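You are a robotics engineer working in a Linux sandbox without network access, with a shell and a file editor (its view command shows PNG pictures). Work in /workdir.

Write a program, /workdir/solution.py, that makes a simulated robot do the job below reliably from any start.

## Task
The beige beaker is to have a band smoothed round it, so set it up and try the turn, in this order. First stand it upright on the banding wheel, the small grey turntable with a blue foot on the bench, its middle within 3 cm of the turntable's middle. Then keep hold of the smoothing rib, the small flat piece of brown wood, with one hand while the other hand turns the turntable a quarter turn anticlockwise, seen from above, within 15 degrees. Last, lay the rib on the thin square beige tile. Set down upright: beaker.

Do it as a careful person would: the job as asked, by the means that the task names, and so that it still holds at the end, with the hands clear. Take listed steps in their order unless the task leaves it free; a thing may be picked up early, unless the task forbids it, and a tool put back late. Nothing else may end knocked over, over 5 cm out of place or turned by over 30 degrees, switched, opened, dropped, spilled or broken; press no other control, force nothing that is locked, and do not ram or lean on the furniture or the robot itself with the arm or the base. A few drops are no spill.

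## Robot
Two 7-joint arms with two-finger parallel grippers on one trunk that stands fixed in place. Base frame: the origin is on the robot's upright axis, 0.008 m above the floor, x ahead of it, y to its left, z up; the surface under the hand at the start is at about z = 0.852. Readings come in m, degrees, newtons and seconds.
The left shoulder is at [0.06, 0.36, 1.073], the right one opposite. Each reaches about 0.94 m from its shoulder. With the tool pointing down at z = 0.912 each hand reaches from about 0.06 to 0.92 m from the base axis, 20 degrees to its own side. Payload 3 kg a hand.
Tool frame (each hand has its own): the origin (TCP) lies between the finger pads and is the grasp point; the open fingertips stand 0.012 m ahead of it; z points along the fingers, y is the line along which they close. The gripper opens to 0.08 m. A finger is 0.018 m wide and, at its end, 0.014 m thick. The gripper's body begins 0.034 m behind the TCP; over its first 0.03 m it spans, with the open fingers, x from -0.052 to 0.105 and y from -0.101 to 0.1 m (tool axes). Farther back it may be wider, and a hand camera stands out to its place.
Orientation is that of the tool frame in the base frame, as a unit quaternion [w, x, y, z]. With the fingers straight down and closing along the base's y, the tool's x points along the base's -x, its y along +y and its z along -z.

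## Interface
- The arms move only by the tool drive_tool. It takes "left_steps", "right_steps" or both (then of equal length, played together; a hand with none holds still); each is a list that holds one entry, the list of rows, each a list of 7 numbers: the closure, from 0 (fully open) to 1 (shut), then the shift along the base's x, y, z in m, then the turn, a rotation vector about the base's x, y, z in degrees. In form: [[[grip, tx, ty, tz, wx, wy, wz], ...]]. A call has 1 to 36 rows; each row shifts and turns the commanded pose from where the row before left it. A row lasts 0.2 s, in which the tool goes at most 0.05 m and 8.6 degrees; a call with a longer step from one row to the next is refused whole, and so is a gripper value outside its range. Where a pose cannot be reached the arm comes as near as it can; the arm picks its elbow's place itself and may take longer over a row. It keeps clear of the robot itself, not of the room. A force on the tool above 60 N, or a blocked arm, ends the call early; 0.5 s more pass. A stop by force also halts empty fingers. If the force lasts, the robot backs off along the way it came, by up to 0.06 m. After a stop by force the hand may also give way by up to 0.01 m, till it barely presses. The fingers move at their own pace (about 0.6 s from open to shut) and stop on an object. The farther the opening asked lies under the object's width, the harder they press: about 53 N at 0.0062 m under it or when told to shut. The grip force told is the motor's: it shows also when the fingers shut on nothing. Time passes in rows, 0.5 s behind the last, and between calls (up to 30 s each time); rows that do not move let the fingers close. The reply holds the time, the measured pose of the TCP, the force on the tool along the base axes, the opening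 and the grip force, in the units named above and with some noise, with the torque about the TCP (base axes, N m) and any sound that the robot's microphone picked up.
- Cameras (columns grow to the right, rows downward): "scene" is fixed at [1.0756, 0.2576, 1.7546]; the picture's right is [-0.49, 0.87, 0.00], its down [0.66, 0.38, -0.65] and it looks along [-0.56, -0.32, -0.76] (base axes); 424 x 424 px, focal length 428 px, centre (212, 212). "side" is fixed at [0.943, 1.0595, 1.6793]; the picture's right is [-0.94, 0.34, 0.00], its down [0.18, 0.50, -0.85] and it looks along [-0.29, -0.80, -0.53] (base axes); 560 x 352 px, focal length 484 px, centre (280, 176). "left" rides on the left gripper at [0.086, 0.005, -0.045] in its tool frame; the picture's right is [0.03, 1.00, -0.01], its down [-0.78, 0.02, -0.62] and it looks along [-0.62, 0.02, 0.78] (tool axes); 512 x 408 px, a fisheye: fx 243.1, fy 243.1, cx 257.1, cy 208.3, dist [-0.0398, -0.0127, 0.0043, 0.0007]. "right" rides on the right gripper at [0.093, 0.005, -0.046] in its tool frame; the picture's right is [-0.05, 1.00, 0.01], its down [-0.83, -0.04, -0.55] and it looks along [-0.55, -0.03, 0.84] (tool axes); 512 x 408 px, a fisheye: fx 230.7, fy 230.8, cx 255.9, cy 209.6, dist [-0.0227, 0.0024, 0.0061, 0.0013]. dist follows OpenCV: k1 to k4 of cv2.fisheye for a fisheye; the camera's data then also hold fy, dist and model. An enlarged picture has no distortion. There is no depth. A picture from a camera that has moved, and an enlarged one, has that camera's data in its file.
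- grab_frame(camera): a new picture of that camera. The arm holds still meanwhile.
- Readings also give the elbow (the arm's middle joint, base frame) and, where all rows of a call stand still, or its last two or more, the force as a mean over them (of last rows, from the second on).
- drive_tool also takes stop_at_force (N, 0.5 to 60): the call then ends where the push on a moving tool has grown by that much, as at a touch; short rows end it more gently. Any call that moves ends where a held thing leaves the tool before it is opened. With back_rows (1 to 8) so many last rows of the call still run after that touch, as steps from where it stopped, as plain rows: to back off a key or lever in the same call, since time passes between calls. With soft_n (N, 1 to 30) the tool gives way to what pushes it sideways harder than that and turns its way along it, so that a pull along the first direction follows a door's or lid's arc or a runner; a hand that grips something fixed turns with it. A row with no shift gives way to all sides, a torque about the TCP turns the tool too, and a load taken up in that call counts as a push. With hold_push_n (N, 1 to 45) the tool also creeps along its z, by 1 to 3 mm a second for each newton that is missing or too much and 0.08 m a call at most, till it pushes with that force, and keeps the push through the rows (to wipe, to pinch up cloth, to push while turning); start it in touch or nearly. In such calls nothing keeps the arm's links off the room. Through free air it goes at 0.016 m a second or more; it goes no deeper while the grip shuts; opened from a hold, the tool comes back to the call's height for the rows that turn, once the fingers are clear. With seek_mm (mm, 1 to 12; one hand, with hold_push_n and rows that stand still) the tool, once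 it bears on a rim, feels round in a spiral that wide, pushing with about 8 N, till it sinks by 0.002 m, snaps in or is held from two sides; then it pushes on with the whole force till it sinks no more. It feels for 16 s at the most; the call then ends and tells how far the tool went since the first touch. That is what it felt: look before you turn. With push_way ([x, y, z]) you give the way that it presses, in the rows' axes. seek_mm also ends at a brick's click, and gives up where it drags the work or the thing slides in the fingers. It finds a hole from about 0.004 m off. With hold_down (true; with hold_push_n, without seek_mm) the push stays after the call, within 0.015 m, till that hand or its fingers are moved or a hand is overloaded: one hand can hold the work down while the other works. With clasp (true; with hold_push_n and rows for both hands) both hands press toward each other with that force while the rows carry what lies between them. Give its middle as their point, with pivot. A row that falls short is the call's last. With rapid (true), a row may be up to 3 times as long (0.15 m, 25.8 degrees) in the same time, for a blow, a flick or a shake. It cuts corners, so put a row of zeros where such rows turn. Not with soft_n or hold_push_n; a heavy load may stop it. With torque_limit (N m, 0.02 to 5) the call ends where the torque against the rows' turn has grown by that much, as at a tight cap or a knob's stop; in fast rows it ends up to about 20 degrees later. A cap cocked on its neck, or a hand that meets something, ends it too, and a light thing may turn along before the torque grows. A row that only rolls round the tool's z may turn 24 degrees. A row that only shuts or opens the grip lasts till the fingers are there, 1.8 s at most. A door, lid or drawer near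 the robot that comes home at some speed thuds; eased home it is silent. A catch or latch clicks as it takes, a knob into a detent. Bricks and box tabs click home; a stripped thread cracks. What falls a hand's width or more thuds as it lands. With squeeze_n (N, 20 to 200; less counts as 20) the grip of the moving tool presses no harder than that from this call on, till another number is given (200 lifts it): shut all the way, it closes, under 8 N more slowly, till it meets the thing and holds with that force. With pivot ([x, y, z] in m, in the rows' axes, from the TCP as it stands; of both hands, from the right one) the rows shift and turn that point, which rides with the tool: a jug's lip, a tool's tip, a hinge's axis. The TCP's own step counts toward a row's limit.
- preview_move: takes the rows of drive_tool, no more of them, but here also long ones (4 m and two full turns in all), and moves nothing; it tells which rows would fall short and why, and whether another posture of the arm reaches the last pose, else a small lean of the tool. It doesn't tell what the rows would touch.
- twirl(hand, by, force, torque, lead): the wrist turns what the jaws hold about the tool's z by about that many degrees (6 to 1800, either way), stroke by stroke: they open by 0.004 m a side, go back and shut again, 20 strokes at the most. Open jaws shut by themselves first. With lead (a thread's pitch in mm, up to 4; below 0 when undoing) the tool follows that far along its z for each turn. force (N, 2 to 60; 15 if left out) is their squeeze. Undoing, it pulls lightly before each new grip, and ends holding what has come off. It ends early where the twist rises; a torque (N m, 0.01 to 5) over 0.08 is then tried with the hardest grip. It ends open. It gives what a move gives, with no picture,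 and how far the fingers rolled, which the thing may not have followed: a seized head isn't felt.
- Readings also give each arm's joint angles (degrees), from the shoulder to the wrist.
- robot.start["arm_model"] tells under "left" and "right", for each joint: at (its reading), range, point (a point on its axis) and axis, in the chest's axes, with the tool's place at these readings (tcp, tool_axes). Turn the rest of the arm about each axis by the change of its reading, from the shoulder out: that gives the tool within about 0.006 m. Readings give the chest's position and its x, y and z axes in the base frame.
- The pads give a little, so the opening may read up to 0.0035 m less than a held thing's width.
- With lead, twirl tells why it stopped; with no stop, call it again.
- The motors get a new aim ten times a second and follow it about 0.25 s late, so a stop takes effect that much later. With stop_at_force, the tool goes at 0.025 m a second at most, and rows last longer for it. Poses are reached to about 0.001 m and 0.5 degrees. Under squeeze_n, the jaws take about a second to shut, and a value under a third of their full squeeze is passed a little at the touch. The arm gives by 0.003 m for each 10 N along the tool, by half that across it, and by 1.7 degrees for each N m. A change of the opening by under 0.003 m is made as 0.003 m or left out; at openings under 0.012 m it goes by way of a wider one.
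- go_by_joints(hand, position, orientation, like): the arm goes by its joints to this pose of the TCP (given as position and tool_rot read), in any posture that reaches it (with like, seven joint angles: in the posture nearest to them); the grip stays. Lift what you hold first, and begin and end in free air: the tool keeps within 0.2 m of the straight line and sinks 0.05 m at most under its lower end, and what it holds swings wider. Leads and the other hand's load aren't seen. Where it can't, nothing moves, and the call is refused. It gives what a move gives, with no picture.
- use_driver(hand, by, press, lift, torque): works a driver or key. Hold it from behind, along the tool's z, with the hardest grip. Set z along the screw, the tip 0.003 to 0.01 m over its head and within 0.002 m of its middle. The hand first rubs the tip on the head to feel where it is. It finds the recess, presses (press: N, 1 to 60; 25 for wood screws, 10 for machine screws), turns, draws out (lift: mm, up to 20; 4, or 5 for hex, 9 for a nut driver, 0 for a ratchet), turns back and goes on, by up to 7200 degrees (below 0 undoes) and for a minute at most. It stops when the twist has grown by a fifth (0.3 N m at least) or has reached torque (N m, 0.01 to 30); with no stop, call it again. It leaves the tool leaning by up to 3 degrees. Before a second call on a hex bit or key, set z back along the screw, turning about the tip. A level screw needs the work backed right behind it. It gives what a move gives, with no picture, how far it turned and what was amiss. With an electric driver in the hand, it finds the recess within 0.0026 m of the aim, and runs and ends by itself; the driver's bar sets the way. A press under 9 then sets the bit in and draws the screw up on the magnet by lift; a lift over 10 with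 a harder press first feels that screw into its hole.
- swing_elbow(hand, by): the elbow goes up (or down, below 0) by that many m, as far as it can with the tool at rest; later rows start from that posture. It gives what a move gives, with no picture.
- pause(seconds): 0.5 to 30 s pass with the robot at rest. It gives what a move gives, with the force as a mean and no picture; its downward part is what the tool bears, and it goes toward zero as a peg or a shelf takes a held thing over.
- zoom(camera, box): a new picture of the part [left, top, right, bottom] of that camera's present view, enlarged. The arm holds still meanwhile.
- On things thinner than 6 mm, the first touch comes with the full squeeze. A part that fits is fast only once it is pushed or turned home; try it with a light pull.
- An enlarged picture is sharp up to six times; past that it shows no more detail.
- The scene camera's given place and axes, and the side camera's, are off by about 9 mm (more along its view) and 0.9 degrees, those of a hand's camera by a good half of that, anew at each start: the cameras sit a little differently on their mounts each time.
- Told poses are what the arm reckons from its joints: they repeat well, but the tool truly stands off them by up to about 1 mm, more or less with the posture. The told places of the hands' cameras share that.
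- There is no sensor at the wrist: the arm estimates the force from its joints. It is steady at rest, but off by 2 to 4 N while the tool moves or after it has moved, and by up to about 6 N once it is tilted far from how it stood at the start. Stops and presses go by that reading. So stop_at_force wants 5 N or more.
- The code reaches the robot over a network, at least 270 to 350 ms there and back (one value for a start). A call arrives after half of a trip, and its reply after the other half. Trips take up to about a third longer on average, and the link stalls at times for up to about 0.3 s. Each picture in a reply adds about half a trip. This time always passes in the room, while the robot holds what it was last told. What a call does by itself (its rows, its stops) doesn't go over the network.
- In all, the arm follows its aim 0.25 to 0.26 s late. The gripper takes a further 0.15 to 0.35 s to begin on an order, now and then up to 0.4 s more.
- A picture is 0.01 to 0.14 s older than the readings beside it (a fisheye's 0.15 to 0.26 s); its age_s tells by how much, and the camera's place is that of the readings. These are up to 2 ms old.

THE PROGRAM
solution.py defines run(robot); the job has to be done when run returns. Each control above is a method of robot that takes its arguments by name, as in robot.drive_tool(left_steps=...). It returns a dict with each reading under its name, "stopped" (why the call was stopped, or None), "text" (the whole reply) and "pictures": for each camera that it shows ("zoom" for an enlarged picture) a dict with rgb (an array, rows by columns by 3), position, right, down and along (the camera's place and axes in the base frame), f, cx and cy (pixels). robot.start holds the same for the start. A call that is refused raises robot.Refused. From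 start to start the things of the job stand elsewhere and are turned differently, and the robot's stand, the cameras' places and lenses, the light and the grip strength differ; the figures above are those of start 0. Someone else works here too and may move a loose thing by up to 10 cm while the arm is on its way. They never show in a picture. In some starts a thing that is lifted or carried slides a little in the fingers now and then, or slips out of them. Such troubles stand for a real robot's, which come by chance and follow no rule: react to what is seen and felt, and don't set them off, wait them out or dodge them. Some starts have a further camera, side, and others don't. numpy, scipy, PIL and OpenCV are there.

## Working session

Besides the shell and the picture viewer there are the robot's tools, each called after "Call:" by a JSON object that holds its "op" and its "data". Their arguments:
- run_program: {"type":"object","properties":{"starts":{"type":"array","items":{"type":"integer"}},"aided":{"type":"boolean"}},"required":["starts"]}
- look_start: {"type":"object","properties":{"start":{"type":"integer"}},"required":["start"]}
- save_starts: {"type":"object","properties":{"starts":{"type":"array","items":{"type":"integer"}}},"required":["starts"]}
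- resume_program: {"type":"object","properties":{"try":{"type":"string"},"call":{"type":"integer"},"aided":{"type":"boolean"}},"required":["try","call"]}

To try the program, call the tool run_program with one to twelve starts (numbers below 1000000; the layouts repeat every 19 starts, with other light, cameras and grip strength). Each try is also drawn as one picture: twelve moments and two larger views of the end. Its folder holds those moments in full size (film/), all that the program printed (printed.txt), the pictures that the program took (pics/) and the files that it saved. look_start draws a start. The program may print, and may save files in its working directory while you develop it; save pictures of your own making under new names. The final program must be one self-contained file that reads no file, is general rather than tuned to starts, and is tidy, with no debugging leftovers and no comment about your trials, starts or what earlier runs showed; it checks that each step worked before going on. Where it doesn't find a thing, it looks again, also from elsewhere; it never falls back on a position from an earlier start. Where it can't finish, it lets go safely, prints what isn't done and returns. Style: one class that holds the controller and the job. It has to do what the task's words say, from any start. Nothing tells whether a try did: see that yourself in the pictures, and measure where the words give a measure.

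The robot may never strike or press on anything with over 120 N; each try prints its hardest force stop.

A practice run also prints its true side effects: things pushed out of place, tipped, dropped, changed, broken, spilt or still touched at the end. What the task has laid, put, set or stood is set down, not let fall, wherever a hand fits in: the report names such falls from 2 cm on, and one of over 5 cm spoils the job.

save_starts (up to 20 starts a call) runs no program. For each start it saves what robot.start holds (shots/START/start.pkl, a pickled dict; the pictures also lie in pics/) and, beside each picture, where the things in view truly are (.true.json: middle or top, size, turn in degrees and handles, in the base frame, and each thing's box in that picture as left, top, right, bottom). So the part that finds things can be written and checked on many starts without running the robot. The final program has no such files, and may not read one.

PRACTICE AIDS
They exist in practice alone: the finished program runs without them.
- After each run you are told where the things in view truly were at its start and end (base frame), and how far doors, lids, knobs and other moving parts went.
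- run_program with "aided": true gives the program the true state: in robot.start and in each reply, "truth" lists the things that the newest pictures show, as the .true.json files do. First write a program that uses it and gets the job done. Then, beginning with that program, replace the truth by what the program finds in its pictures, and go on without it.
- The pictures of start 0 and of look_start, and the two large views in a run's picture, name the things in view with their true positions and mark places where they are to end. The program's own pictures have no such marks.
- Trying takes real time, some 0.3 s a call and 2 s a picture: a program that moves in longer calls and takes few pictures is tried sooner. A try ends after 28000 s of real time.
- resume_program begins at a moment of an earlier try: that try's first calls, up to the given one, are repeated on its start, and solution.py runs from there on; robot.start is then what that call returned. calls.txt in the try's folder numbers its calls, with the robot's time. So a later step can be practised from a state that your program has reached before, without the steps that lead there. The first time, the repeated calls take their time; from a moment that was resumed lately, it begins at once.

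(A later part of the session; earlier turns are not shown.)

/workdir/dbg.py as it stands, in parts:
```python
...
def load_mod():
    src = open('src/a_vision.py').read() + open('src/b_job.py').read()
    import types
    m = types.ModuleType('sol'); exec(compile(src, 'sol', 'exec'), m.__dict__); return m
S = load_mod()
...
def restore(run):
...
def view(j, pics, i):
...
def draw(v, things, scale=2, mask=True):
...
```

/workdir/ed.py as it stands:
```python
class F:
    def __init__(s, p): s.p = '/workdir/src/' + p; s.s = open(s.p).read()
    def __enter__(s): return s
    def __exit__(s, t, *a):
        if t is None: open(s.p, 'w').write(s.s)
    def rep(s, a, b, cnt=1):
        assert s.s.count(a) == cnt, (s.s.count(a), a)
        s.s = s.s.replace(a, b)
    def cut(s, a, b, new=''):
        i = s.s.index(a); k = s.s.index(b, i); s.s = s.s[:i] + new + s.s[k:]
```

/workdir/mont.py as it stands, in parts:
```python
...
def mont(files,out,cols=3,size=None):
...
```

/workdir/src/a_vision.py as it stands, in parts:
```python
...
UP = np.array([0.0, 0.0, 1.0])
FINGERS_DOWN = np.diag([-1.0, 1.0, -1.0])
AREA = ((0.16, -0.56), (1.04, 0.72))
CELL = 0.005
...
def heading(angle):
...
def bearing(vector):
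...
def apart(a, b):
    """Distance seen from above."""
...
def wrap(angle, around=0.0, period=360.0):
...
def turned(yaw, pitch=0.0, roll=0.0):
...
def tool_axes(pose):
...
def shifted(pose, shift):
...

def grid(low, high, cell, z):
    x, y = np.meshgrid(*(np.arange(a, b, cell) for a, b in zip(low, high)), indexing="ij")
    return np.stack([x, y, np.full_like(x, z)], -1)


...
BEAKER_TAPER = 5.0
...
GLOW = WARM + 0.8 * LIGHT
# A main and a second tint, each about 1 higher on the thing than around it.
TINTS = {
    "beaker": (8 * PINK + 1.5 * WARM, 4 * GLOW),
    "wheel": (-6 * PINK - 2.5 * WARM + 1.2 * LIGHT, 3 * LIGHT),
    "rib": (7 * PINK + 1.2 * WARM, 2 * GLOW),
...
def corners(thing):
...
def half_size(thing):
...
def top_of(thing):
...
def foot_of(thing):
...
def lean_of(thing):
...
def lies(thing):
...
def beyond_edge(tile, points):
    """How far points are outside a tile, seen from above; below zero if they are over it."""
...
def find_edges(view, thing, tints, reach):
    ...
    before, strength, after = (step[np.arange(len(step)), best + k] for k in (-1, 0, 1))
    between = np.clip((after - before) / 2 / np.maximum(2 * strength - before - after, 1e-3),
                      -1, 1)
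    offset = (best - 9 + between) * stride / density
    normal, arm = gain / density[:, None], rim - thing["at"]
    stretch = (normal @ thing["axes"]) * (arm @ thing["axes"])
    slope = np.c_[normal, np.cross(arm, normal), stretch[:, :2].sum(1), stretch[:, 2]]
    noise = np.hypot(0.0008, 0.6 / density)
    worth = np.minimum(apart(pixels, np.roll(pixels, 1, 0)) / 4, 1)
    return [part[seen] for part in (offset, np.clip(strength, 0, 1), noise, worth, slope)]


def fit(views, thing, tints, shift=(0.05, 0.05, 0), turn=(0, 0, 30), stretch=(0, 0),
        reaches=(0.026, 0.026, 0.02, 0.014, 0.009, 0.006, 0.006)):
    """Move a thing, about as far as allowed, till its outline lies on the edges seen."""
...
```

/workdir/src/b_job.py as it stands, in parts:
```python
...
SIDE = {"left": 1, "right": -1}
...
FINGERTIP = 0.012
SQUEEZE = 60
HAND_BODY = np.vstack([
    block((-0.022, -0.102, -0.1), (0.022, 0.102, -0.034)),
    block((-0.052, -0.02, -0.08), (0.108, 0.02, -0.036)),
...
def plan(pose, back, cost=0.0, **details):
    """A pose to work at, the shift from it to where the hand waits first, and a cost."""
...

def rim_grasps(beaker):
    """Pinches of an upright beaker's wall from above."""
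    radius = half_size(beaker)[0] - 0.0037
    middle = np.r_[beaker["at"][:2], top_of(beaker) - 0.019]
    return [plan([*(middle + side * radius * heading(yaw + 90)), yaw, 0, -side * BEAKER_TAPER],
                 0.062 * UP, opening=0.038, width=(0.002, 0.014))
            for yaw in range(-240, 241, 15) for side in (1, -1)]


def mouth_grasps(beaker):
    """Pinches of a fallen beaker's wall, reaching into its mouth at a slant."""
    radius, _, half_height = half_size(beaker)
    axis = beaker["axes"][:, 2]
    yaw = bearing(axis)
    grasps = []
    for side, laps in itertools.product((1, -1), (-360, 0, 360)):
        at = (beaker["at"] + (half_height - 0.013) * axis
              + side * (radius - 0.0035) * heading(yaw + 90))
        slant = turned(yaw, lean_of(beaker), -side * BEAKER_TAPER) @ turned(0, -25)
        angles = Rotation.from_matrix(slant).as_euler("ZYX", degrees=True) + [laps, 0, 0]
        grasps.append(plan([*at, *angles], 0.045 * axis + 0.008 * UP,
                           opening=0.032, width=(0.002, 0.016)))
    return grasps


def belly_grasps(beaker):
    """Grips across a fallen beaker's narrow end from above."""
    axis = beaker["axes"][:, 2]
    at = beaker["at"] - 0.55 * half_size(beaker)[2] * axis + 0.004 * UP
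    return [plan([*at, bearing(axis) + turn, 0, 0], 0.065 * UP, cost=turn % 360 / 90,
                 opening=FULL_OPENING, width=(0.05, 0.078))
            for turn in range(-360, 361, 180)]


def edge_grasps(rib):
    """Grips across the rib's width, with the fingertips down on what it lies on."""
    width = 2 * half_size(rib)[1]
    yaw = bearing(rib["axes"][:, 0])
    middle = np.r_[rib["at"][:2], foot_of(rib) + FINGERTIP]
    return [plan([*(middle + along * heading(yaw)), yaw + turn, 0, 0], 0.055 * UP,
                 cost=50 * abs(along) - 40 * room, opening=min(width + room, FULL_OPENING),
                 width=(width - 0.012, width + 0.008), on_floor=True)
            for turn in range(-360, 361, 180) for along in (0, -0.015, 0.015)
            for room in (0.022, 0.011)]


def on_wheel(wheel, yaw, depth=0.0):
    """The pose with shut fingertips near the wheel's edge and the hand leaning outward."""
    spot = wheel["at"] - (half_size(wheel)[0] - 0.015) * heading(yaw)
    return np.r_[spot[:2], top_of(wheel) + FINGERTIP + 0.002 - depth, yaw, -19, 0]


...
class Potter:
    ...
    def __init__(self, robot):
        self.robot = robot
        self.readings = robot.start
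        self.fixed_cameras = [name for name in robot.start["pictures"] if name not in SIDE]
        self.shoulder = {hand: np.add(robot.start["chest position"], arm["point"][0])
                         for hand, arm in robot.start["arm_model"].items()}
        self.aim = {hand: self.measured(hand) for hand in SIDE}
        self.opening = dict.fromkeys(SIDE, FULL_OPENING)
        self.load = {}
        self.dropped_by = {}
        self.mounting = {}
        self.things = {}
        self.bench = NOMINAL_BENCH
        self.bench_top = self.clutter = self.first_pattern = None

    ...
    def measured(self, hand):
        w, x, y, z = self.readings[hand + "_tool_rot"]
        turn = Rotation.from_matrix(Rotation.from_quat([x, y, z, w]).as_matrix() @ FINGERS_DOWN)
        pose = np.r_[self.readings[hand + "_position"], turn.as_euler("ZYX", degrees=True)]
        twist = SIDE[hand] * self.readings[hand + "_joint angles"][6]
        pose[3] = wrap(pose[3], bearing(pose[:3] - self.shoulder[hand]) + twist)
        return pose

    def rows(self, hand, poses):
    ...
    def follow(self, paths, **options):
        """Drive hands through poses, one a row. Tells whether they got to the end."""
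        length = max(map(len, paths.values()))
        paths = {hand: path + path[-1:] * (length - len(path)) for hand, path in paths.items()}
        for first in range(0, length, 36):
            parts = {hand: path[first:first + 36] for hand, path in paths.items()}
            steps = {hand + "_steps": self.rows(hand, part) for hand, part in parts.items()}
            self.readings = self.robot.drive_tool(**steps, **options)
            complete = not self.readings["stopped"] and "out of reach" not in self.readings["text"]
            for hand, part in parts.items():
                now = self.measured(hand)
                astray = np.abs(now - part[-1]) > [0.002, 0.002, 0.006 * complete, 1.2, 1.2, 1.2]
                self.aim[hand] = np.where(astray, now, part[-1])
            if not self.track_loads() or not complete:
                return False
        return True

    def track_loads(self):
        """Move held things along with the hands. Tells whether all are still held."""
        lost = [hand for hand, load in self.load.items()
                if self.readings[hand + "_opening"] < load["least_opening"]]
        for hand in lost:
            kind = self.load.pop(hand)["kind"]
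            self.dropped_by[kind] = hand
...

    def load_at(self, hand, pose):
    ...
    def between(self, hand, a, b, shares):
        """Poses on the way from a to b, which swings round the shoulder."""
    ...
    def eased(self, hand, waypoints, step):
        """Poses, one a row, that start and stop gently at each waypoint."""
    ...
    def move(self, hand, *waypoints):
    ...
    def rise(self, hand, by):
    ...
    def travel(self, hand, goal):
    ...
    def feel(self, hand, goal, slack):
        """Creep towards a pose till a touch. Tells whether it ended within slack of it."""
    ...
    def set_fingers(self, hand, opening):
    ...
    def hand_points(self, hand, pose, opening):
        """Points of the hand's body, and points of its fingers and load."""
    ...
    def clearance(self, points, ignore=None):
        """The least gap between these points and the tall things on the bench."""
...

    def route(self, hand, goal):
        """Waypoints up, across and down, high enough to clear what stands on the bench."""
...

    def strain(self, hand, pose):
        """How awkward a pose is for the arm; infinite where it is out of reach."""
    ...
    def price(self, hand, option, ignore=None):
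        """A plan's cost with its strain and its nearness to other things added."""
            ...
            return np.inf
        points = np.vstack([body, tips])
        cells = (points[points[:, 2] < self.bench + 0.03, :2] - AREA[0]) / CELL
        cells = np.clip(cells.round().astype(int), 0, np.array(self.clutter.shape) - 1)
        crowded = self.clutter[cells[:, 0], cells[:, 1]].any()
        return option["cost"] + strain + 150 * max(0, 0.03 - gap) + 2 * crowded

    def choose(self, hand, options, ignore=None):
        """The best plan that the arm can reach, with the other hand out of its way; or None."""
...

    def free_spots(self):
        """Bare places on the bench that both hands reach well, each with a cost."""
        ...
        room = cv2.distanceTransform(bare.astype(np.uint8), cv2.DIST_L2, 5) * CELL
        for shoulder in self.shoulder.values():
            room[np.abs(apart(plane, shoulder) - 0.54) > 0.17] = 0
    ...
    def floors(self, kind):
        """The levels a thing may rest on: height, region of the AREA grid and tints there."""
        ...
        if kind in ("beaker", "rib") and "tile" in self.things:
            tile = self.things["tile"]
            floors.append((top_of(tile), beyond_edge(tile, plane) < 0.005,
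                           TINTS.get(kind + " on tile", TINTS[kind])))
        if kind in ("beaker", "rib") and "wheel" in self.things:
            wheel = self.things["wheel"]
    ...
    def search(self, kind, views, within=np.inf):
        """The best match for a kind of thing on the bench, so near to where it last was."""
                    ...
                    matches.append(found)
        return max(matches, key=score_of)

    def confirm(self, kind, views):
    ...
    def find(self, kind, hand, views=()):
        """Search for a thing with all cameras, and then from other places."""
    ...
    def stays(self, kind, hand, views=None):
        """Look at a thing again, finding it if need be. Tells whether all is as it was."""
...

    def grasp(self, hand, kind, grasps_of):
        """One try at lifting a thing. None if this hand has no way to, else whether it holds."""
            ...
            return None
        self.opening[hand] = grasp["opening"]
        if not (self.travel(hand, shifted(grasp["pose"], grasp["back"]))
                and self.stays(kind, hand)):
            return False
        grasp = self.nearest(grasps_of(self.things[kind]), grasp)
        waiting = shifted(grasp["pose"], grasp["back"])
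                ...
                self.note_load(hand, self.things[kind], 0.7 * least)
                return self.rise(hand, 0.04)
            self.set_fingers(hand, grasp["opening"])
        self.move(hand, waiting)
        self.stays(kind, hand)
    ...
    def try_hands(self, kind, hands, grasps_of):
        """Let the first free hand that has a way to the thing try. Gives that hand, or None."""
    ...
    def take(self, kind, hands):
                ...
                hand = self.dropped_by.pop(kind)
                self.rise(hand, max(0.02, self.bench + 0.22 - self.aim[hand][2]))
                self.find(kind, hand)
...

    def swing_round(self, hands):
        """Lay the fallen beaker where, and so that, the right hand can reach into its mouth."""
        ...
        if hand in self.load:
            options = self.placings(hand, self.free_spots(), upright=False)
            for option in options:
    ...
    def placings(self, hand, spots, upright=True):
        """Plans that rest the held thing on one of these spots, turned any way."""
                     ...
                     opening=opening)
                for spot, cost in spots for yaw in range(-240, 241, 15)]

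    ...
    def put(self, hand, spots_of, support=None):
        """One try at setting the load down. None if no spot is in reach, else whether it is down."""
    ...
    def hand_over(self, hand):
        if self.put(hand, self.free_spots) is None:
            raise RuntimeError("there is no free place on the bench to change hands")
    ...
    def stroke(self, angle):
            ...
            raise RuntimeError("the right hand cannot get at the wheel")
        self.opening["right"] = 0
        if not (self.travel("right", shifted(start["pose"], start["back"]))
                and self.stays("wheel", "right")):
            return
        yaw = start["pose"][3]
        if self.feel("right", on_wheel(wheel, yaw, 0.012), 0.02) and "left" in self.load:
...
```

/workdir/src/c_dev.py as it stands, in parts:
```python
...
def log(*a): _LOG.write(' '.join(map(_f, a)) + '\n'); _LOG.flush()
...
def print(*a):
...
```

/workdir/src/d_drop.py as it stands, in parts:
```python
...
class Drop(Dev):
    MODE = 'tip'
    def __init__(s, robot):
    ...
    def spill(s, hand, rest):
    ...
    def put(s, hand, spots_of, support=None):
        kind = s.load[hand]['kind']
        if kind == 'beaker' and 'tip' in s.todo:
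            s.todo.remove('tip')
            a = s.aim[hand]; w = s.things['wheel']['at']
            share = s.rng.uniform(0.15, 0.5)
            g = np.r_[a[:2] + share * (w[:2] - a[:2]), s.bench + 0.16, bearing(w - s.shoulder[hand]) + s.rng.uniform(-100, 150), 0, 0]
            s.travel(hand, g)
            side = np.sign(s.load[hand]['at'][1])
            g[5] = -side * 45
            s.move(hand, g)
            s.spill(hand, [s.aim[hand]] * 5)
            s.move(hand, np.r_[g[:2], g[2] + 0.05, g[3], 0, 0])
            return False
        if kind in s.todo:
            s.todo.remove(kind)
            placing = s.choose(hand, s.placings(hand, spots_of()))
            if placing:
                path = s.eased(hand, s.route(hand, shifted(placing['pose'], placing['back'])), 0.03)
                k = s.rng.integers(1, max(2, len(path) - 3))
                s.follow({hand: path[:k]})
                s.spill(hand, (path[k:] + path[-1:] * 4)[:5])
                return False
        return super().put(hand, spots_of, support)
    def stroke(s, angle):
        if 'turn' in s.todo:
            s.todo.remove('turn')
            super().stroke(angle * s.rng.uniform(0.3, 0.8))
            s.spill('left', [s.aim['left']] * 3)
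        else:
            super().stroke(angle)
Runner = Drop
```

```bash
cd /workdir && python3 - <<'EOF'
from ed import F
with F('a_vision.py') as f:
    f.rep('''    worth = np.minimum(apart(pixels, np.roll(pixels, 1, 0)) / 4, 1)
    return [part[seen] for part in (offset, np.clip(strength, 0, 1), noise, worth, slope)]
''','''    worth = np.minimum(apart(pixels, np.roll(pixels, 1, 0)) / 4, 1)
    strength = np.clip(strength, 0, 1) * (inside - outside < GAUDY)
    return [part[seen] for part in (offset, strength, noise, worth, slope)]
''')
    f.rep('''# A main and a second tint, each about 1 higher on the thing than around it.
''','''# A main and a second tint, each about 1 higher on the thing than around it.
# A patch that stands out by GAUDY or more is something else.
GAUDY = 3.2
''')
    f.rep('''def grid(low''','''def at_height(pose, z):
    return np.r_[pose[:2], z, pose[3:]]


def make_pose(at, turn, near_yaw):
    yaw, pitch, roll = Rotation.from_matrix(turn).as_euler("ZYX", degrees=True)
    return np.r_[at, wrap(yaw, near_yaw), pitch, roll]


def grid(low''')
with F('b_job.py') as f:
    f.cut('def rim_grasps(','def belly_grasps(','''def rim_grasps(beaker):
    """Pinches of a standing beaker's wall from above."""
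    radius, _, half_height = half_size(beaker)
    axis = beaker["axes"][:, 2]
    tilt = Rotation.from_rotvec(np.cross(UP, axis)).as_matrix()
    grasps = []
    for yaw, side in itertools.product(YAWS, (1, -1)):
        spot = (half_height - 0.019) * UP + side * (radius - 0.0037) * heading(yaw + 90)
        turn = tilt @ turned(yaw, 0, -side * BEAKER_TAPER)
        grasps.append(plan(make_pose(beaker["at"] + tilt @ spot, turn, yaw), 0.062 * axis,
                           opening=0.038, width=(0.002, 0.014)))
    return grasps


def mouth_grasps(beaker):
    """Pinches of a fallen beaker's wall, reaching into its mouth at a slant."""
    radius, _, half_height = half_size(beaker)
    axis = beaker["axes"][:, 2]
    grasps = []
    for yaw, side in itertools.product(bearing(axis) + np.array([-360, 0, 360]), (1, -1)):
        spot = (half_height - 0.013) * axis + side * (radius - 0.0035) * heading(yaw + 90)
        turn = turned(yaw, lean_of(beaker), -side * BEAKER_TAPER) @ turned(0, -25)
        grasps.append(plan(make_pose(beaker["at"] + spot, turn, yaw), 0.045 * axis + 0.008 * UP,
                           opening=0.032, width=(0.002, 0.016)))
    return grasps


''')
    f.rep('SQUEEZE = 60\n','SQUEEZE = 60\nYAWS = range(-240, 241, 15)\n')
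    f.rep('for spot, cost in spots for yaw in range(-240, 241, 15)]','for spot, cost in spots for yaw in YAWS]')
    f.rep('for along in (0, -0.015, 0.015)','for along in (0, -0.013, 0.013, -0.026, 0.026)')
    f.rep('''def on_wheel(''','''def top_touches(thing):
    """Poses with shut fingertips on top of a thing that lies on its side or face."""
    spot = thing["at"] + (half_size(thing).min() + FINGERTIP) * UP
    return [plan([*spot, yaw, pitch, 0], 0.05 * UP, abs(pitch) / 20, opening=0)
            for yaw in YAWS for pitch in (0, -20, 20)]


def on_wheel(''')
    f.rep('''        self.dropped_by = {}
''','''        self.dropped_by = {}
        self.misses = []
''')
    f.rep('''        turn = Rotation.from_matrix(Rotation.from_quat([x, y, z, w]).as_matrix() @ FINGERS_DOWN)
        pose = np.r_[self.readings[hand + "_position"], turn.as_euler("ZYX", degrees=True)]
        twist = SIDE[hand] * self.readings[hand + "_joint angles"][6]
        pose[3] = wrap(pose[3], bearing(pose[:3] - self.shoulder[hand]) + twist)
        return pose
''','''        at = self.readings[hand + "_position"]
        twist = SIDE[hand] * self.readings[hand + "_joint angles"][6]
        return make_pose(at, Rotation.from_quat([x, y, z, w]).as_matrix() @ FINGERS_DOWN,
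                         bearing(at - self.shoulder[hand]) + twist)
''')
    f.rep('[0.002, 0.002, 0.006 * complete, 1.2','[0.002, 0.002, 0.0025 * complete, 1.2')
    f.rep('if not self.track_loads() or not complete:','if not self.track_loads(parts) or not complete:')
    f.rep('''    def track_loads(self):
        """Move held things along with the hands. Tells whether all are still held."""
        lost = [hand for hand, load in self.load.items()
                if self.readings[hand + "_opening"] < load["least_opening"]]
''','''    def track_loads(self, driven):
        """Move held things along with the hands. Tells whether all are still held."""
        slipped = "left the tool" in str(self.readings["stopped"])
        lost = [hand for hand, load in self.load.items() if slipped and hand in driven
                or self.readings[hand + "_opening"] < load["least_opening"]]
''')
    f.cut('    def route(','    def strain(','''    def is_clear(self, hand, pose, gap):
        points = np.vstack(self.hand_points(hand, pose, self.opening[hand]))
        return self.clearance(points) > gap and points[:, 2].min() > self.bench + 0.035

    def route(self, hand, goal):
        """Waypoints that clear what stands on the bench, lifting a load no sooner than needed."""
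        start = self.aim[hand]
        way = self.between(hand, start, at_height(goal, start[2]), np.linspace(0, 1, 24))
        while hand in self.load and len(way) > 1 and self.is_clear(hand, way[1], 0.03):
            del way[0]
        for level in max(start[2], goal[2]) + np.arange(0, 0.27, 0.015):
            if all(self.is_clear(hand, at_height(pose, level), 0.014) for pose in way):
                break
        return [way[0], at_height(way[0], level), at_height(goal, level), goal]

''')
    f.rep('''        return option["cost"] + strain + 150 * max(0, 0.03 - gap) + 2 * crowded
''','''        missed = sum(apart(pose, miss) < 0.018 for miss in self.misses)
        return option["cost"] + strain + 150 * max(0, 0.03 - gap) + 2 * crowded + 3 * missed
''')
    f.rep('''        crowded = self.clutter[cells[:, 0], cells[:, 1]].any()
''','''        tile = self.things["tile"]
        crowded = (self.clutter[cells[:, 0], cells[:, 1]].any()
                   or (beyond_edge(tile, points[points[:, 2] < top_of(tile) - 0.005]) < 0).any())
''')
    f.rep('''        points = np.vstack([body, tips])
        cells =''','''        points = np.vstack([body, tips])
        cells =''')
    f.cut('    def free_spots(','        for shoulder in self.shoulder.values():','''    def room_for(self, kind):
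        """For each cell of the AREA grid, how far the bench's edge and the other things are."""
        plane = grid(*AREA, CELL, self.bench)
        bare = cv2.erode(self.bench_top.astype(np.uint8), np.ones((21, 21)), borderValue=0) > 0
        bare &= ~self.clutter
        for thing in self.things.values():
            if thing["kind"] != kind:
                bare &= apart(plane, thing["at"]) > apart(corners(thing), thing["at"]).max()
        return cv2.distanceTransform(bare.astype(np.uint8), cv2.DIST_L2, 5) * CELL

    def free_spots(self, kind):
        """Bare places on the bench that both hands reach well, each with a cost."""
        plane, room = grid(*AREA, CELL, self.bench), self.room_for(kind)
''')
    f.rep('self.placings(hand, self.free_spots(), upright=False)','self.placings(hand, self.free_spots("beaker"), upright=False)')
    f.rep('''        if self.put(hand, self.free_spots) is None:''','''        spots = self.free_spots(self.load[hand]["kind"])
        if self.put(hand, lambda: spots) is None:''')
    f.rep('''        return max(matches, key=score_of)
''','''        best = max(matches, key=score_of)
        if kind in ("beaker", "rib") and 0 < best["score"] < 0.8:
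            askew = max((fit(views, best, tints, (0.02, 0.02, 0.004), (12, 12, 12))
                         for _, _, tints in self.floors(kind)), key=score_of)
            if askew["score"] > best["score"] + 0.15:
                return askew
        return best
''')
    f.rep('''                return self.rise(hand, 0.04)
            self.set_fingers(hand, grasp["opening"])
''','''                self.misses.clear()
                return self.rise(hand, 0.042)
            self.set_fingers(hand, grasp["opening"])
        self.misses.append(grasp["pose"])
''')
    f.cut('''                self.rise(hand, max(0.02, self.bench + 0.22''','''    def swing_round(''','''                self.set_fingers(hand, 0.03)
                self.rise(hand, max(0.02, self.bench + 0.22 - self.aim[hand][2]))
                self.find(kind, hand)
            if kind == "beaker" and not lies(self.things[kind]):
                hand = self.try_hands(kind, hands, rim_grasps)
            elif len(self.misses) > 1:
                hand = self.drag(kind, hands)
            elif kind == "rib":
                hand = self.try_hands(kind, hands, edge_grasps) or self.drag(kind, hands)
            else:
                hand = (self.try_hands(kind, hands, mouth_grasps) or self.swing_round(hands)
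                        or self.drag(kind, hands))
            if not hand:
                raise RuntimeError(f"no hand can get at the {kind}")
        raise RuntimeError(f"the {kind} could not be picked up")

    def drag(self, kind, hands):
        """Draw a thing that is hard to grip to where there is more room. Gives the hand used."""
        thing, plane = self.things[kind], grid(*AREA, CELL, self.bench)
        appeal = self.room_for(kind) / (apart(plane, thing["at"]) + 0.05)
        way = bearing(plane[np.unravel_index(appeal.argmax(), appeal.shape)] - thing["at"])
        self.misses.clear()
        for hand in hands:
            touch = hand not in self.load and self.choose(hand, top_touches(thing), ignore=kind)
            if touch:
                if self.approach(hand, touch, kind):
                    if self.feel(hand, shifted(touch["pose"], -0.012 * UP), 0.024):
                        goal = shifted(self.aim[hand], 0.06 * heading(way))
                        self.follow({hand: self.eased(hand, [goal], 0.004)}, hold_push_n=8)
                    self.rise(hand, 0.07)
                    self.find(kind, hand)
                return hand
        return None

''')
    f.rep('''    def grasp(self, hand, kind, grasps_of):''','''    def approach(self, hand, option, kind):
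        """Bring an empty hand to a plan's waiting place. Tells whether the thing is still there."""
        self.opening[hand] = option["opening"]
        return self.travel(hand, shifted(option["pose"], option["back"])) and self.stays(kind, hand)

    def grasp(self, hand, kind, grasps_of):''')
    f.rep('''        self.opening[hand] = grasp["opening"]
        if not (self.travel(hand, shifted(grasp["pose"], grasp["back"]))
                and self.stays(kind, hand)):
            return False
''','''        if not self.approach(hand, grasp, kind):
            return False
''')
    f.rep('''        self.opening["right"] = 0
        if not (self.travel("right", shifted(start["pose"], start["back"]))
                and self.stays("wheel", "right")):
            return
''','''        if not self.approach("right", start, "wheel"):
            return
''')
with F('d_drop.py') as f:
    f.cut("        if kind == 'beaker' and 'tip' in s.todo:", "        if kind in s.todo:", '''        if kind == 'beaker' and 'tip' in s.todo:
            s.todo.remove('tip')
            for _ in range(300):
                a = s.aim[hand]; w = s.things['wheel']['at']
                xy = a[:2] + s.rng.uniform(0.1, 0.75) * (w[:2] - a[:2]) + s.rng.normal(0, 0.03, 2)
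                g = np.r_[0, 0, 0, s.rng.uniform(-180, 200), 62, 0]
                t = s.load_at(hand, g)
                g[:3] = np.r_[xy - t['at'][:2], s.bench + 0.02 - foot_of(t)]
                o = plan(g, 0.05 * UP, opening=0.03)
                if s.clearance(corners(s.load_at(hand, g))) > 0.005 and s.price(hand, o) < 9 and s.choose(hand, [o]): break
            s.travel(hand, shifted(g, 0.05 * UP)); s.move(hand, g)
            load = s.load.pop(hand)
            s.set_fingers(hand, 0.035)
            s.move(hand, shifted(g, -0.06 * tool_axes(g)[:, 2])); s.rise(hand, 0.08)
            s.move(hand, np.r_[xy, s.bench + 0.17, bearing(w - s.shoulder[hand]), 0, 0])
            s.load[hand] = load
            s.set_fingers(hand, 0)
            log('#### forced tip', g)
            return False
        if kind == 'rib' and 'edge' in s.todo:
            s.todo.remove('edge')
            tile = s.things['tile']
            for _ in range(300):
                p = tile['at'] + np.r_[s.rng.uniform(-0.1, 0.1, 2), 0.02]
                if not -0.005 < beyond_edge(tile, p) < 0.03: continue
                o = s.placings(hand, [(p, 0)]); o = o[s.rng.integers(len(o))]
                if s.price(hand, o) < 6 and s.choose(hand, [o]):
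                    s.travel(hand, shifted(o['pose'], o['back'])); s.move(hand, o['pose'])
                    if hand in s.load: s.spill(hand, [s.aim[hand]] * 4)
                    return False
''')
    f.rep("MODE = 'tip'", "MODE = 'tip edge'")
EOF
sh build.sh c_dev.py d_drop.py; cat > t21.py <<'EOF'
from dbg import *
import time
f = lambda t: (np.round(t['at'],3), round(S.lean_of(t)), round(t['score'],2), np.round(t['size'],3))
j, pics = restore('006_start6')
for sub in ([11,12,13], [11,14,15,16], [11,12], [20,21,22]):
    vs = [view(j, pics, i) for i in sub]
    for w in (0.18, np.inf):
        t=time.time(); print(sub, w, f(j.search('beaker', vs, w)), round(time.time()-t,1))
EOF
python3 t21.py
```

```text
[11, 12, 13] 0.18 (array([ 0.537, -0.107,  0.917]), 15, np.float64(0.73), array([1.   , 1.   , 1.016])) 1.1
[11, 12, 13] inf (array([ 0.537, -0.107,  0.917]), 15, np.float64(0.73), array([1.   , 1.   , 1.016])) 1.2
[11, 14, 15, 16] 0.18 (array([ 0.537, -0.107,  0.918]), 15, np.float64(0.77), array([1.001, 1.001, 1.016])) 1.5
[11, 14, 15, 16] inf (array([ 0.537, -0.107,  0.918]), 15, np.float64(0.77), array([1.001, 1.001, 1.016])) 1.6
[11, 12] 0.18 (array([ 0.537, -0.107,  0.917]), 15, np.float64(0.8), array([1.   , 1.   , 1.016])) 0.8
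[11, 12] inf (array([ 0.537, -0.107,  0.917]), 15, np.float64(0.8), array([1.   , 1.   , 1.016])) 0.9
[20, 21, 22] 0.18 (array([ 0.538, -0.106,  0.918]), 14, np.float64(0.78), array([1.003, 1.003, 1.015])) 1.1
[20, 21, 22] inf (array([0.79 , 0.513, 0.914]), 0, np.float64(0.43), array([1.001, 1.001, 1.014])) 1.3
```

Call:
{"op": "run_program", "data": {"starts": [1,3,4,7,9,10], "aided": true}}

```text
start 1: the program ran to its end; ended at 220 s after 98 calls; force stops 0; side effects: none; picture: runs/007_start1/film.png
truly, at the start (base frame, m): biscuit beaker middle [0.354, 0.004, 0.909], turned -31.0 degrees; banding wheel top [0.777, -0.201, 0.925], turned -82.0 degrees; wooden rib middle [0.541, 0.346, 0.864], turned -149.0 degrees; banding wheel top middle [0.777, -0.201, 0.917], turned to -0.0 degrees (shut 0.0, open 360.0); large biscuit tile middle [0.593, -0.077, 0.867], turned -93.0 degrees; wooden paddle middle [0.702, 0.151, 0.869], turned -37.0 degrees; banding wheel middle [0.777, -0.201, 0.882], turned -82.0 degrees; slim clay bottle middle [0.872, 0.371, 0.991]
truly, at the end (base frame, m): biscuit beaker middle [0.777, -0.199, 0.972], turned -10.0 degrees; banding wheel top [0.777, -0.201, 0.925], turned 11.0 degrees; wooden rib middle [0.596, -0.071, 0.875], turned 135.0 degrees; banding wheel top middle [0.777, -0.201, 0.917], turned to 92.7 degrees (shut 0.0, open 360.0); large biscuit tile middle [0.601, -0.069, 0.867], turned -93.0 degrees
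truly, parts that move: banding wheel top turns from 0 (shut) to 360 (open) degrees: -0 at the start, -0.6 to 92.9 on the way, 92.7 at the end; tile drawer slides from 0 (shut) to 320 (open) mm: 0 at the start, 0 to 0 on the way, 0 at the end; stamp drawer slides from 0 (shut) to 320 (open) mm: 51.5 at the start, 51.5 to 51.5 on the way, 51.5 at the end
The beaker has left the right hand.
The rib has left the left hand.

start 3: the program ran to its end; ended at 187 s after 89 calls; force stops 0; side effects: none; picture: runs/007_start3/film.png
truly, at the start (base frame, m): biscuit beaker middle [0.297, -0.252, 0.9], turned -131.0 degrees; banding wheel top [0.73, -0.235, 0.916], turned -84.0 degrees; wooden rib middle [0.525, 0.331, 0.856], turned -116.0 degrees; banding wheel top middle [0.73, -0.235, 0.908], turned to -0.0 degrees (shut 0.0, open 360.0); large biscuit tile middle [0.54, -0.123, 0.858], turned -21.0 degrees; banding wheel middle [0.73, -0.235, 0.874], turned -84.0 degrees; wooden paddle middle [0.765, 0.102, 0.861], turned 29.0 degrees; slim clay bottle middle [0.835, 0.331, 0.982]
truly, at the end (base frame, m): biscuit beaker middle [0.731, -0.234, 0.964], turned 10.0 degrees; banding wheel top [0.73, -0.235, 0.916], turned 8.0 degrees; wooden rib middle [0.463, -0.068, 0.862], turned 163.0 degrees; banding wheel top middle [0.73, -0.235, 0.908], turned to 91.9 degrees (shut 0.0, open 360.0); large biscuit tile middle [0.542, -0.12, 0.858], turned -23.0 degrees; grey clay ball middle [0.632, 0.672, 0.883]
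truly, parts that move: banding wheel top turns from 0 (shut) to 360 (open) degrees: -0 at the start, -0.2 to 92.2 on the way, 91.9 at the end; tile drawer slides from 0 (shut) to 320 (open) mm: 0 at the start, 0 to 0 on the way, 0 at the end; stamp drawer slides from 0 (shut) to 320 (open) mm: 0 at the start, 0 to 0 on the way, 0 at the end
The beaker has left the right hand.
The rib has left the left hand.
Stopped, because no hand can get at the rib. Not done: lay the rib on the tile; check that it all holds.

start 4: the program ran to its end; ended at 430 s after 232 calls; force stops 0; side effects: none; picture: runs/007_start4/film.png
truly, at the start (base frame, m): biscuit beaker middle [0.325, -0.029, 0.918], turned 0.0 degrees; banding wheel top [0.757, -0.139, 0.933], turned -79.0 degrees; wooden rib middle [0.554, -0.005, 0.873], turned -157.0 degrees; banding wheel top middle [0.757, -0.139, 0.925], turned to -0.0 degrees (shut 0.0, open 360.0); large biscuit tile middle [0.72, 0.035, 0.875], turned 171.0 degrees; wooden paddle middle [0.751, 0.226, 0.878], turned 24.0 degrees; slim clay bottle middle [0.839, 0.419, 0.999]
truly, at the end (base frame, m): biscuit beaker middle [0.756, -0.139, 0.981], turned -166.0 degrees; banding wheel top [0.757, -0.139, 0.933], turned 11.0 degrees; wooden rib middle [0.579, 0.095, 0.873], turned -126.0 degrees; banding wheel top middle [0.757, -0.139, 0.925], turned to 90.1 degrees (shut 0.0, open 360.0); large biscuit tile middle [0.703, 0.031, 0.875], turned -176.0 degrees; grey clay ball middle [0.629, 0.755, 0.9]
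truly, parts that move: banding wheel top turns from 0 (shut) to 360 (open) degrees: -0 at the start, -2.2 to 90.2 on the way, 90.1 at the end; tile drawer slides from 0 (shut) to 320 (open) mm: 0 at the start, 0 to 0 on the way, 0 at the end
The beaker has left the right hand.
The rib has left the left hand.
The rib has left the left hand.
Stopped, because the rib could not be picked up. Not done: lay the rib on the tile; check that it all holds.

start 7: the program ran to its end; ended at 241 s after 116 calls; force stops 0; side effects: none; picture: runs/007_start7/film.png
truly, at the start (base frame, m): biscuit beaker middle [0.366, 0.125, 0.9], turned -8.0 degrees; banding wheel top [0.794, -0.105, 0.915], turned -80.0 degrees; wooden rib middle [0.511, 0.145, 0.855], turned -130.0 degrees; banding wheel top middle [0.794, -0.105, 0.908], turned to -0.0 degrees (shut 0.0, open 360.0); large biscuit tile middle [0.726, 0.092, 0.858], turned 83.0 degrees; wooden paddle middle [0.802, 0.228, 0.86], turned -16.0 degrees; banding wheel middle [0.794, -0.105, 0.873], turned -80.0 degrees
truly, at the end (base frame, m): biscuit beaker middle [0.796, -0.106, 0.963], turned 6.0 degrees; banding wheel top [0.794, -0.105, 0.915], turned 10.0 degrees; wooden rib middle [0.69, 0.024, 0.863], turned -7.0 degrees; banding wheel top middle [0.794, -0.105, 0.908], turned to 90.1 degrees (shut 0.0, open 360.0); large biscuit tile middle [0.726, 0.092, 0.858], turned 83.0 degrees
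truly, parts that move: banding wheel top turns from 0 (shut) to 360 (open) degrees: -0 at the start, -0.9 to 90.6 on the way, 90.1 at the end; tile drawer slides from 0 (shut) to 320 (open) mm: 0 at the start, 0 to 0 on the way, 0 at the end; stamp drawer slides from 0 (shut) to 320 (open) mm: 26.1 at the start, 26.1 to 26.1 on the way, 26.1 at the end
The beaker has left the right hand.
The rib has left the left hand.
Stopped, because the rib cannot be found. Not done: lay the rib on the tile; check that it all holds.

start 9: the program ran to its end; ended at 284 s after 136 calls; force stops 0; side effects: none; picture: runs/007_start9/film.png
truly, at the start (base frame, m): biscuit beaker middle [0.323, 0.171, 0.906], turned 132.0 degrees; banding wheel top [0.74, -0.143, 0.922], turned -79.0 degrees; wooden rib middle [0.561, 0.376, 0.861], turned -175.0 degrees; banding wheel top middle [0.74, -0.143, 0.914], turned to -0.0 degrees (shut 0.0, open 360.0); large biscuit tile middle [0.529, 0.0, 0.864], turned 112.0 degrees; banding wheel middle [0.74, -0.143, 0.879], turned -79.0 degrees; wooden paddle middle [0.727, 0.15, 0.866], turned -73.0 degrees; slim clay bottle middle [0.844, 0.417, 0.988]
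truly, at the end (base frame, m): biscuit beaker middle [0.739, -0.138, 0.97], turned 121.0 degrees; banding wheel top [0.74, -0.143, 0.922], turned 13.0 degrees; wooden rib middle [0.606, -0.053, 0.868], turned -177.0 degrees; banding wheel top middle [0.74, -0.143, 0.914], turned to 91.9 degrees (shut 0.0, open 360.0); large biscuit tile middle [0.529, -0.001, 0.864], turned 112.0 degrees
truly, parts that move: banding wheel top turns from 0 (shut) to 360 (open) degrees: -0 at the start, -3.3 to 92.7 on the way, 91.9 at the end
The beaker has left the right hand.
The rib has left the left hand.
Stopped, because the rib cannot be found. Not done: lay the rib on the tile; check that it all holds.

start 10: the program ran to its end; ended at 224 s after 98 calls; force stops 0; side effects: none; picture: runs/007_start10/film.png
truly, at the start (base frame, m): biscuit beaker middle [0.339, 0.117, 0.904], turned -75.0 degrees; banding wheel top [0.765, -0.137, 0.92], turned -76.0 degrees; wooden rib middle [0.646, 0.472, 0.86], turned -56.0 degrees; banding wheel top middle [0.765, -0.137, 0.912], turned to -0.0 degrees (shut 0.0, open 360.0); large biscuit tile middle [0.558, -0.132, 0.862], turned -39.0 degrees; banding wheel middle [0.765, -0.137, 0.878], turned -76.0 degrees; wooden paddle middle [0.69, 0.238, 0.865], turned 21.0 degrees
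truly, at the end (base frame, m): biscuit beaker middle [0.765, -0.134, 0.968], turned 7.0 degrees; banding wheel top [0.765, -0.137, 0.92], turned 14.0 degrees; wooden rib middle [0.56, -0.132, 0.871], turned -30.0 degrees; banding wheel top middle [0.765, -0.137, 0.912], turned to 90.6 degrees (shut 0.0, open 360.0); large biscuit tile middle [0.558, -0.132, 0.862], turned -39.0 degrees
truly, parts that move: banding wheel top turns from 0 (shut) to 360 (open) degrees: -0 at the start, -0.2 to 91.6 on the way, 90.6 at the end; tile drawer slides from 0 (shut) to 320 (open) mm: 0 at the start, 0 to 0 on the way, 0 at the end
The beaker has left the right hand.
The rib has left the left hand.
```

```bash
cd /workdir && for s in 1 3 4 7 9 10; do echo "== $s"; sed -n '/forced tip/,/stand the beaker/p' runs/007_start$s/log.txt | grep 'search\|grasp\|!!' | cut -c1-135; done; for s in 3 4 7 9; do echo "== $s"; sed -n '/forced drop rib/,$p' runs/007_start$s/log.txt | grep -v "travel\|beaker inf" | cut -c1-140 | head -$([ $s = 4 ] && echo 30 || echo 9); done
```

```text
== 1
64 search beaker 0.1800 -> <beaker [0.457, -0.013, 0.897] yaw129 lean85 s1.00 sc0.97> p11,12,13 TRUE d=[0, 1, 1] yaw36.0 tilt85
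83 grasp right beaker mouth_grasps -> True
== 3
60 search beaker 0.1800 -> <beaker [0.376, -0.289, 0.887] yaw127 lean85 s1.01 sc0.91> p11,12,13 TRUE d=[-2, -1, 0] yaw36.0 tilt85
77 grasp right beaker mouth_grasps -> True
== 4
58 search beaker 0.1800 -> <beaker [0.626, -0.058, 0.907] yaw91 lean85 s1.01 sc0.61> p11,12,13 TRUE d=[-1, -1, 2] yaw178.0 tilt85
58 search beaker inf -> <beaker [0.626, -0.058, 0.907] yaw91 lean85 s1.01 sc0.61> p11,12,13 TRUE d=[-1, -1, 2] yaw178.0 tilt85
66 search beaker 0.1800 -> <beaker [0.626, -0.058, 0.907] yaw91 lean85 s1.01 sc0.60> p11,14,15,16 TRUE d=[-1, -1, 2] yaw178.0 tilt85
66 search beaker inf -> <beaker [0.626, -0.058, 0.907] yaw91 lean85 s1.01 sc0.60> p11,14,15,16 TRUE d=[-1, -1, 2] yaw178.0 tilt85
72 search beaker 0.1800 -> <beaker [0.625, -0.058, 0.907] yaw90 lean85 s1.01 sc0.71> p11,14,17,18,19 TRUE d=[-2, -1, 2] yaw178.0 tilt85
72 grasp right beaker mouth_grasps -> None
72 grasp left beaker mouth_grasps -> None
72  grasp right beaker belly_grasps -> None
72  grasp left beaker belly_grasps -> None
81 search beaker 0.1800 -> <beaker [0.626, -0.058, 0.906] yaw90 lean85 s1.00 sc0.55> p20,21,22 TRUE d=[-1, -1, 1] yaw178.0 tilt85
81 search beaker inf -> <beaker [0.673, 0.552, 0.906] yaw-171 lean85 s1.01 sc0.50> p20,21,22 TRUE d=[46, 609, 1] yaw178.0 tilt85
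89 search beaker 0.1800 -> <beaker [0.626, -0.058, 0.906] yaw90 lean85 s1.00 sc0.63> p20,23,24,25 TRUE d=[-1, -1, 1] yaw178.0 tilt85
89 grasp right beaker mouth_grasps -> None
89 grasp left beaker mouth_grasps -> None
89  grasp right beaker belly_grasps -> None
89  grasp left beaker belly_grasps -> None
107 search beaker 0.1800 -> <beaker [0.623, -0.069, 0.906] yaw92 lean85 s0.99 sc0.72> p27,28,29 TRUE d=[-1, 0, 2] yaw-176.0 tilt85
125 grasp right beaker mouth_grasps -> True
153 grasp right beaker rim_grasps -> True
== 7
64 search beaker 0.1800 -> <beaker [0.411, 0.109, 0.888] yaw86 lean85 s1.00 sc0.87> p14,15,16 TRUE d=[-1, -1, 1] yaw6.0 tilt85
64 grasp right beaker mouth_grasps -> None
88 grasp left beaker mouth_grasps -> True
97  search wheel 0.1800 -> <wheel [0.794, -0.105, 0.914] yaw-29 lean0 s1.00 sc0.93> p18,19,20 TRUE d=[0, 0, 6] yaw-0.0 tilt
106  search beaker 0.1800 -> <beaker [0.793, -0.107, 0.963] yaw32 lean0 s0.99 sc0.83> p21,22,23 TRUE d=[-1, 0, 0] yaw-85.0 tilt0
== 9
62 search beaker 0.1800 -> <beaker [0.475, 0.089, 0.899] yaw-60 lean80 s1.00 sc0.84> p11,12,13 TRUE d=[-1, 1, 1] yaw-12.0 tilt78
80 grasp right beaker mouth_grasps -> True
== 10
64 search beaker 0.1800 -> <beaker [0.414, 0.055, 0.892] yaw175 lean85 s1.02 sc0.95> p11,12,13 TRUE d=[0, 1, 0] yaw83.0 tilt85
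84 grasp right beaker mouth_grasps -> True
== 3
#### forced drop rib [0.461 -0.119 0.921 -15 0 -0]
158 set_fingers left 0.0300 -> 0.0300
160 search rib 0.1800 -> <rib [0.451, -0.103, 0.862] yaw156 lean9 s1.00 sc0.69> p21,22,23 TRUE d=[-1, -2, 0] yaw157.0 tilt8
160 search rib inf -> <rib [0.451, -0.103, 0.862] yaw156 lean9 s1.00 sc0.69> p21,22,23 TRUE d=[-1, -2, 0] yaw157.0 tilt8
166 search rib 0.1800 -> <rib [0.452, -0.101, 0.855] yaw158 lean0 s1.00 sc0.47> p21,24,25,26 TRUE d=[-3, -9, -7] yaw159.0 tilt8
166 search rib inf -> <rib [0.716, -0.255, 0.917] yaw-141 lean0 s1.00 sc0.48> p21,24,25,26 TRUE d=[261, -163, 55] yaw159.0 tilt8
172 search rib 0.1800 -> <rib [0.542, -0.087, 0.855] yaw156 lean0 s1.00 sc0.36> p21,24,27,28,29 TRUE d=[85, -2, -7] yaw160.0 tilt8
172 search rib inf -> <rib [0.716, -0.255, 0.917] yaw-141 lean0 s1.00 sc0.50> p21,24,27,28,29 TRUE d=[259, -170, 55] yaw160.0 tilt8
180 search rib 0.1800 -> <rib [0.566, -0.096, 0.855] yaw157 lean0 s1.00 sc0.45> p24,27,30,31,32 TRUE d=[105, -22, -7] yaw161.0 tilt8
== 4
#### forced drop rib [0.678 0.119 0.939 60 0 -0]
270 set_fingers left 0.0300 -> 0.0300
272 search rib 0.1800 -> <rib [0.681, 0.126, 0.874] yaw-123 lean0 s0.98 sc0.72> p45,46,47 TRUE d=[-1, 3, -7] yaw-123.0 tilt8
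272  choose left -> plan[0.681 0.126 0.883 57 0 0]
277  confirm rib -> False <rib [0.681, 0.126, 0.874] yaw-123 lean0 s0.98 sc0.72> p48 TRUE d=[-1, 3, -7] yaw-123.0 tilt8
277  search rib 0.1800 -> <rib [0.682, 0.125, 0.881] yaw-123 lean8 s0.98 sc0.83> p48,49,50 TRUE d=[0, 2, 0] yaw-123.0 tilt8
287  feel left [0.682 0.125 0.869 57 0 0] 0.0185 -> False [0.682 0.125 0.892 57 0 -1]
288  confirm rib -> True <rib [0.682, 0.125, 0.881] yaw-123 lean8 s0.98 sc0.85> p51 TRUE d=[-1, 2, 0] yaw-123.0 tilt8
288 grasp left rib edge_grasps -> False
288  choose left -> plan[0.696 0.147 0.883 57 0 0]
291  confirm rib -> True <rib [0.682, 0.125, 0.881] yaw-123 lean8 s0.98 sc0.83> p52 TRUE d=[-1, 2, 0] yaw-123.0 tilt8
298  feel left [0.696 0.147 0.869 57 0 0] 0.0185 -> False [0.697 0.146 0.897 57 -0 -0]
300  confirm rib -> True <rib [0.682, 0.125, 0.881] yaw-123 lean8 s0.98 sc0.88> p53 TRUE d=[-1, 2, 0] yaw-123.0 tilt8
300 grasp left rib edge_grasps -> False
300 choose left -> plan[0.682 0.125 0.896 -15 0 0]
304 confirm rib -> True <rib [0.683, 0.123, 0.881] yaw-122 lean8 s0.98 sc0.81> p54 TRUE d=[0, 0, 0] yaw-123.0 tilt8
309 feel left [0.682 0.125 0.884 -15 0 0] 0.0240 -> True [0.683 0.125 0.897 -15 -0 -1]
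315 search rib 0.1800 -> <rib [0.646, 0.114, 0.882] yaw-124 lean16 s0.99 sc0.84> p55,56,57 TRUE d=[-1, 1, 2] yaw-124.0 tilt18
315  choose left -> plan[0.646 0.114 0.884 56 0 0]
321  confirm rib -> True <rib [0.647, 0.114, 0.882] yaw-124 lean16 s0.99 sc0.92> p58 TRUE d=[0, 1, 2] yaw-124.0 tilt18
329  feel left [0.647 0.114 0.870 56 0 0] 0.0185 -> False [0.647 0.114 0.892 56 0 -1]
330  confirm rib -> True <rib [0.647, 0.114, 0.882] yaw-124 lean16 s0.99 sc0.92> p59 TRUE d=[0, 1, 2] yaw-124.0 tilt18
330 grasp left rib edge_grasps -> False
330  choose left -> plan[0.661 0.135 0.884 56 0 0]
333  confirm rib -> True <rib [0.647, 0.114, 0.882] yaw-124 lean16 s0.99 sc0.92> p60 TRUE d=[0, 1, 2] yaw-124.0 tilt18
341  feel left [0.661 0.136 0.870 56 0 0] 0.0185 -> False [0.661 0.136 0.897 56 -0 -0]
342  confirm rib -> True <rib [0.647, 0.114, 0.882] yaw-124 lean16 s0.99 sc0.92> p61 TRUE d=[0, 1, 2] yaw-124.0 tilt18
342 grasp left rib edge_grasps -> False
342 choose left -> plan[0.647 0.114 0.897 -30 0 0]
347 confirm rib -> True <rib [0.647, 0.114, 0.882] yaw-124 lean16 s0.99 sc0.83> p62 TRUE d=[0, 1, 2] yaw-124.0 tilt18
== 7
#### forced drop rib [0.688 0.037 0.921 -180 0 -0]
182 set_fingers left 0.0300 -> 0.0300
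184 search rib 0.1800 -> <rib [0.716, 0.13, 0.855] yaw173 lean0 s0.99 sc0.48> p30,31,32 TRUE d=[26, 106, -8] yaw-7.0 tilt18
184 search rib inf -> <rib [0.716, 0.13, 0.855] yaw173 lean0 s0.99 sc0.48> p30,31,32 TRUE d=[26, 106, -8] yaw-7.0 tilt18
194 search rib 0.1800 -> <rib [0.69, 0.109, 0.855] yaw-97 lean0 s0.99 sc0.48> p30,33,34,35 TRUE d=[0, 85, -8] yaw-7.0 tilt18
194 search rib inf -> <rib [0.69, 0.109, 0.855] yaw-97 lean0 s0.99 sc0.48> p30,33,34,35 TRUE d=[0, 85, -8] yaw-7.0 tilt18
200 search rib 0.1800 -> <rib [0.69, 0.108, 0.855] yaw-96 lean0 s0.99 sc0.38> p30,33,36,37,38 TRUE d=[0, 84, -8] yaw-7.0 tilt18
200 search rib inf -> <rib [0.69, 0.108, 0.855] yaw-96 lean0 s0.99 sc0.38> p30,33,36,37,38 TRUE d=[0, 84, -8] yaw-7.0 tilt18
208 search rib 0.1800 -> <rib [0.693, 0.105, 0.855] yaw-96 lean0 s0.99 sc0.45> p33,36,39,40,41 TRUE d=[3, 81, -8] yaw-7.0 tilt18
== 9
#### forced drop rib [0.608 -0.049 0.927 0 0 -0]
165 set_fingers left 0.0300 -> 0.0300
167 search rib 0.1800 -> <rib [0.499, -0.025, 0.863] yaw-68 lean0 s0.98 sc0.46> p21,22,23 TRUE d=[-107, 28, -5] yaw-177.0 tilt13
167 search rib inf -> <rib [0.499, -0.025, 0.863] yaw-68 lean0 s0.98 sc0.46> p21,22,23 TRUE d=[-107, 28, -5] yaw-177.0 tilt13
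174 search rib 0.1800 -> <rib [0.504, 0.028, 0.863] yaw-158 lean0 s0.98 sc0.47> p21,24,25,26 TRUE d=[-102, 81, -5] yaw-177.0 tilt13
174 search rib inf -> <rib [0.491, -0.003, 0.863] yaw-68 lean0 s0.98 sc0.46> p21,24,25,26 TRUE d=[-115, 50, -5] yaw-177.0 tilt13
180 search rib 0.1800 -> <rib [0.491, -0.003, 0.863] yaw-68 lean0 s0.98 sc0.46> p21,24,27,28,29 TRUE d=[-115, 50, -5] yaw-177.0 tilt13
180 search rib inf -> <rib [0.491, -0.003, 0.863] yaw-68 lean0 s0.98 sc0.46> p21,24,27,28,29 TRUE d=[-115, 50, -5] yaw-177.0 tilt13
188 search rib 0.1800 -> <rib [0.492, -0.005, 0.863] yaw-68 lean0 s0.98 sc0.48> p24,27,30,31,32 TRUE d=[-114, 48, -5] yaw-177.0 tilt13
```

```bash
cd /workdir && cat > t24.py <<'EOF'
from dbg import *
ims=[]
for run, i in (('007_start3',21),('007_start4',55),('007_start7',30),('007_start9',21),('007_start9',22),('007_start4',20)):
    j, pics = restore(run); v = view(j, pics, i)
    ims.append(draw(v, [], scale=1))
mont(ims, '/tmp/m.png', 3, 512)
EOF
python3 t24.py
```

```text
(no output)
```

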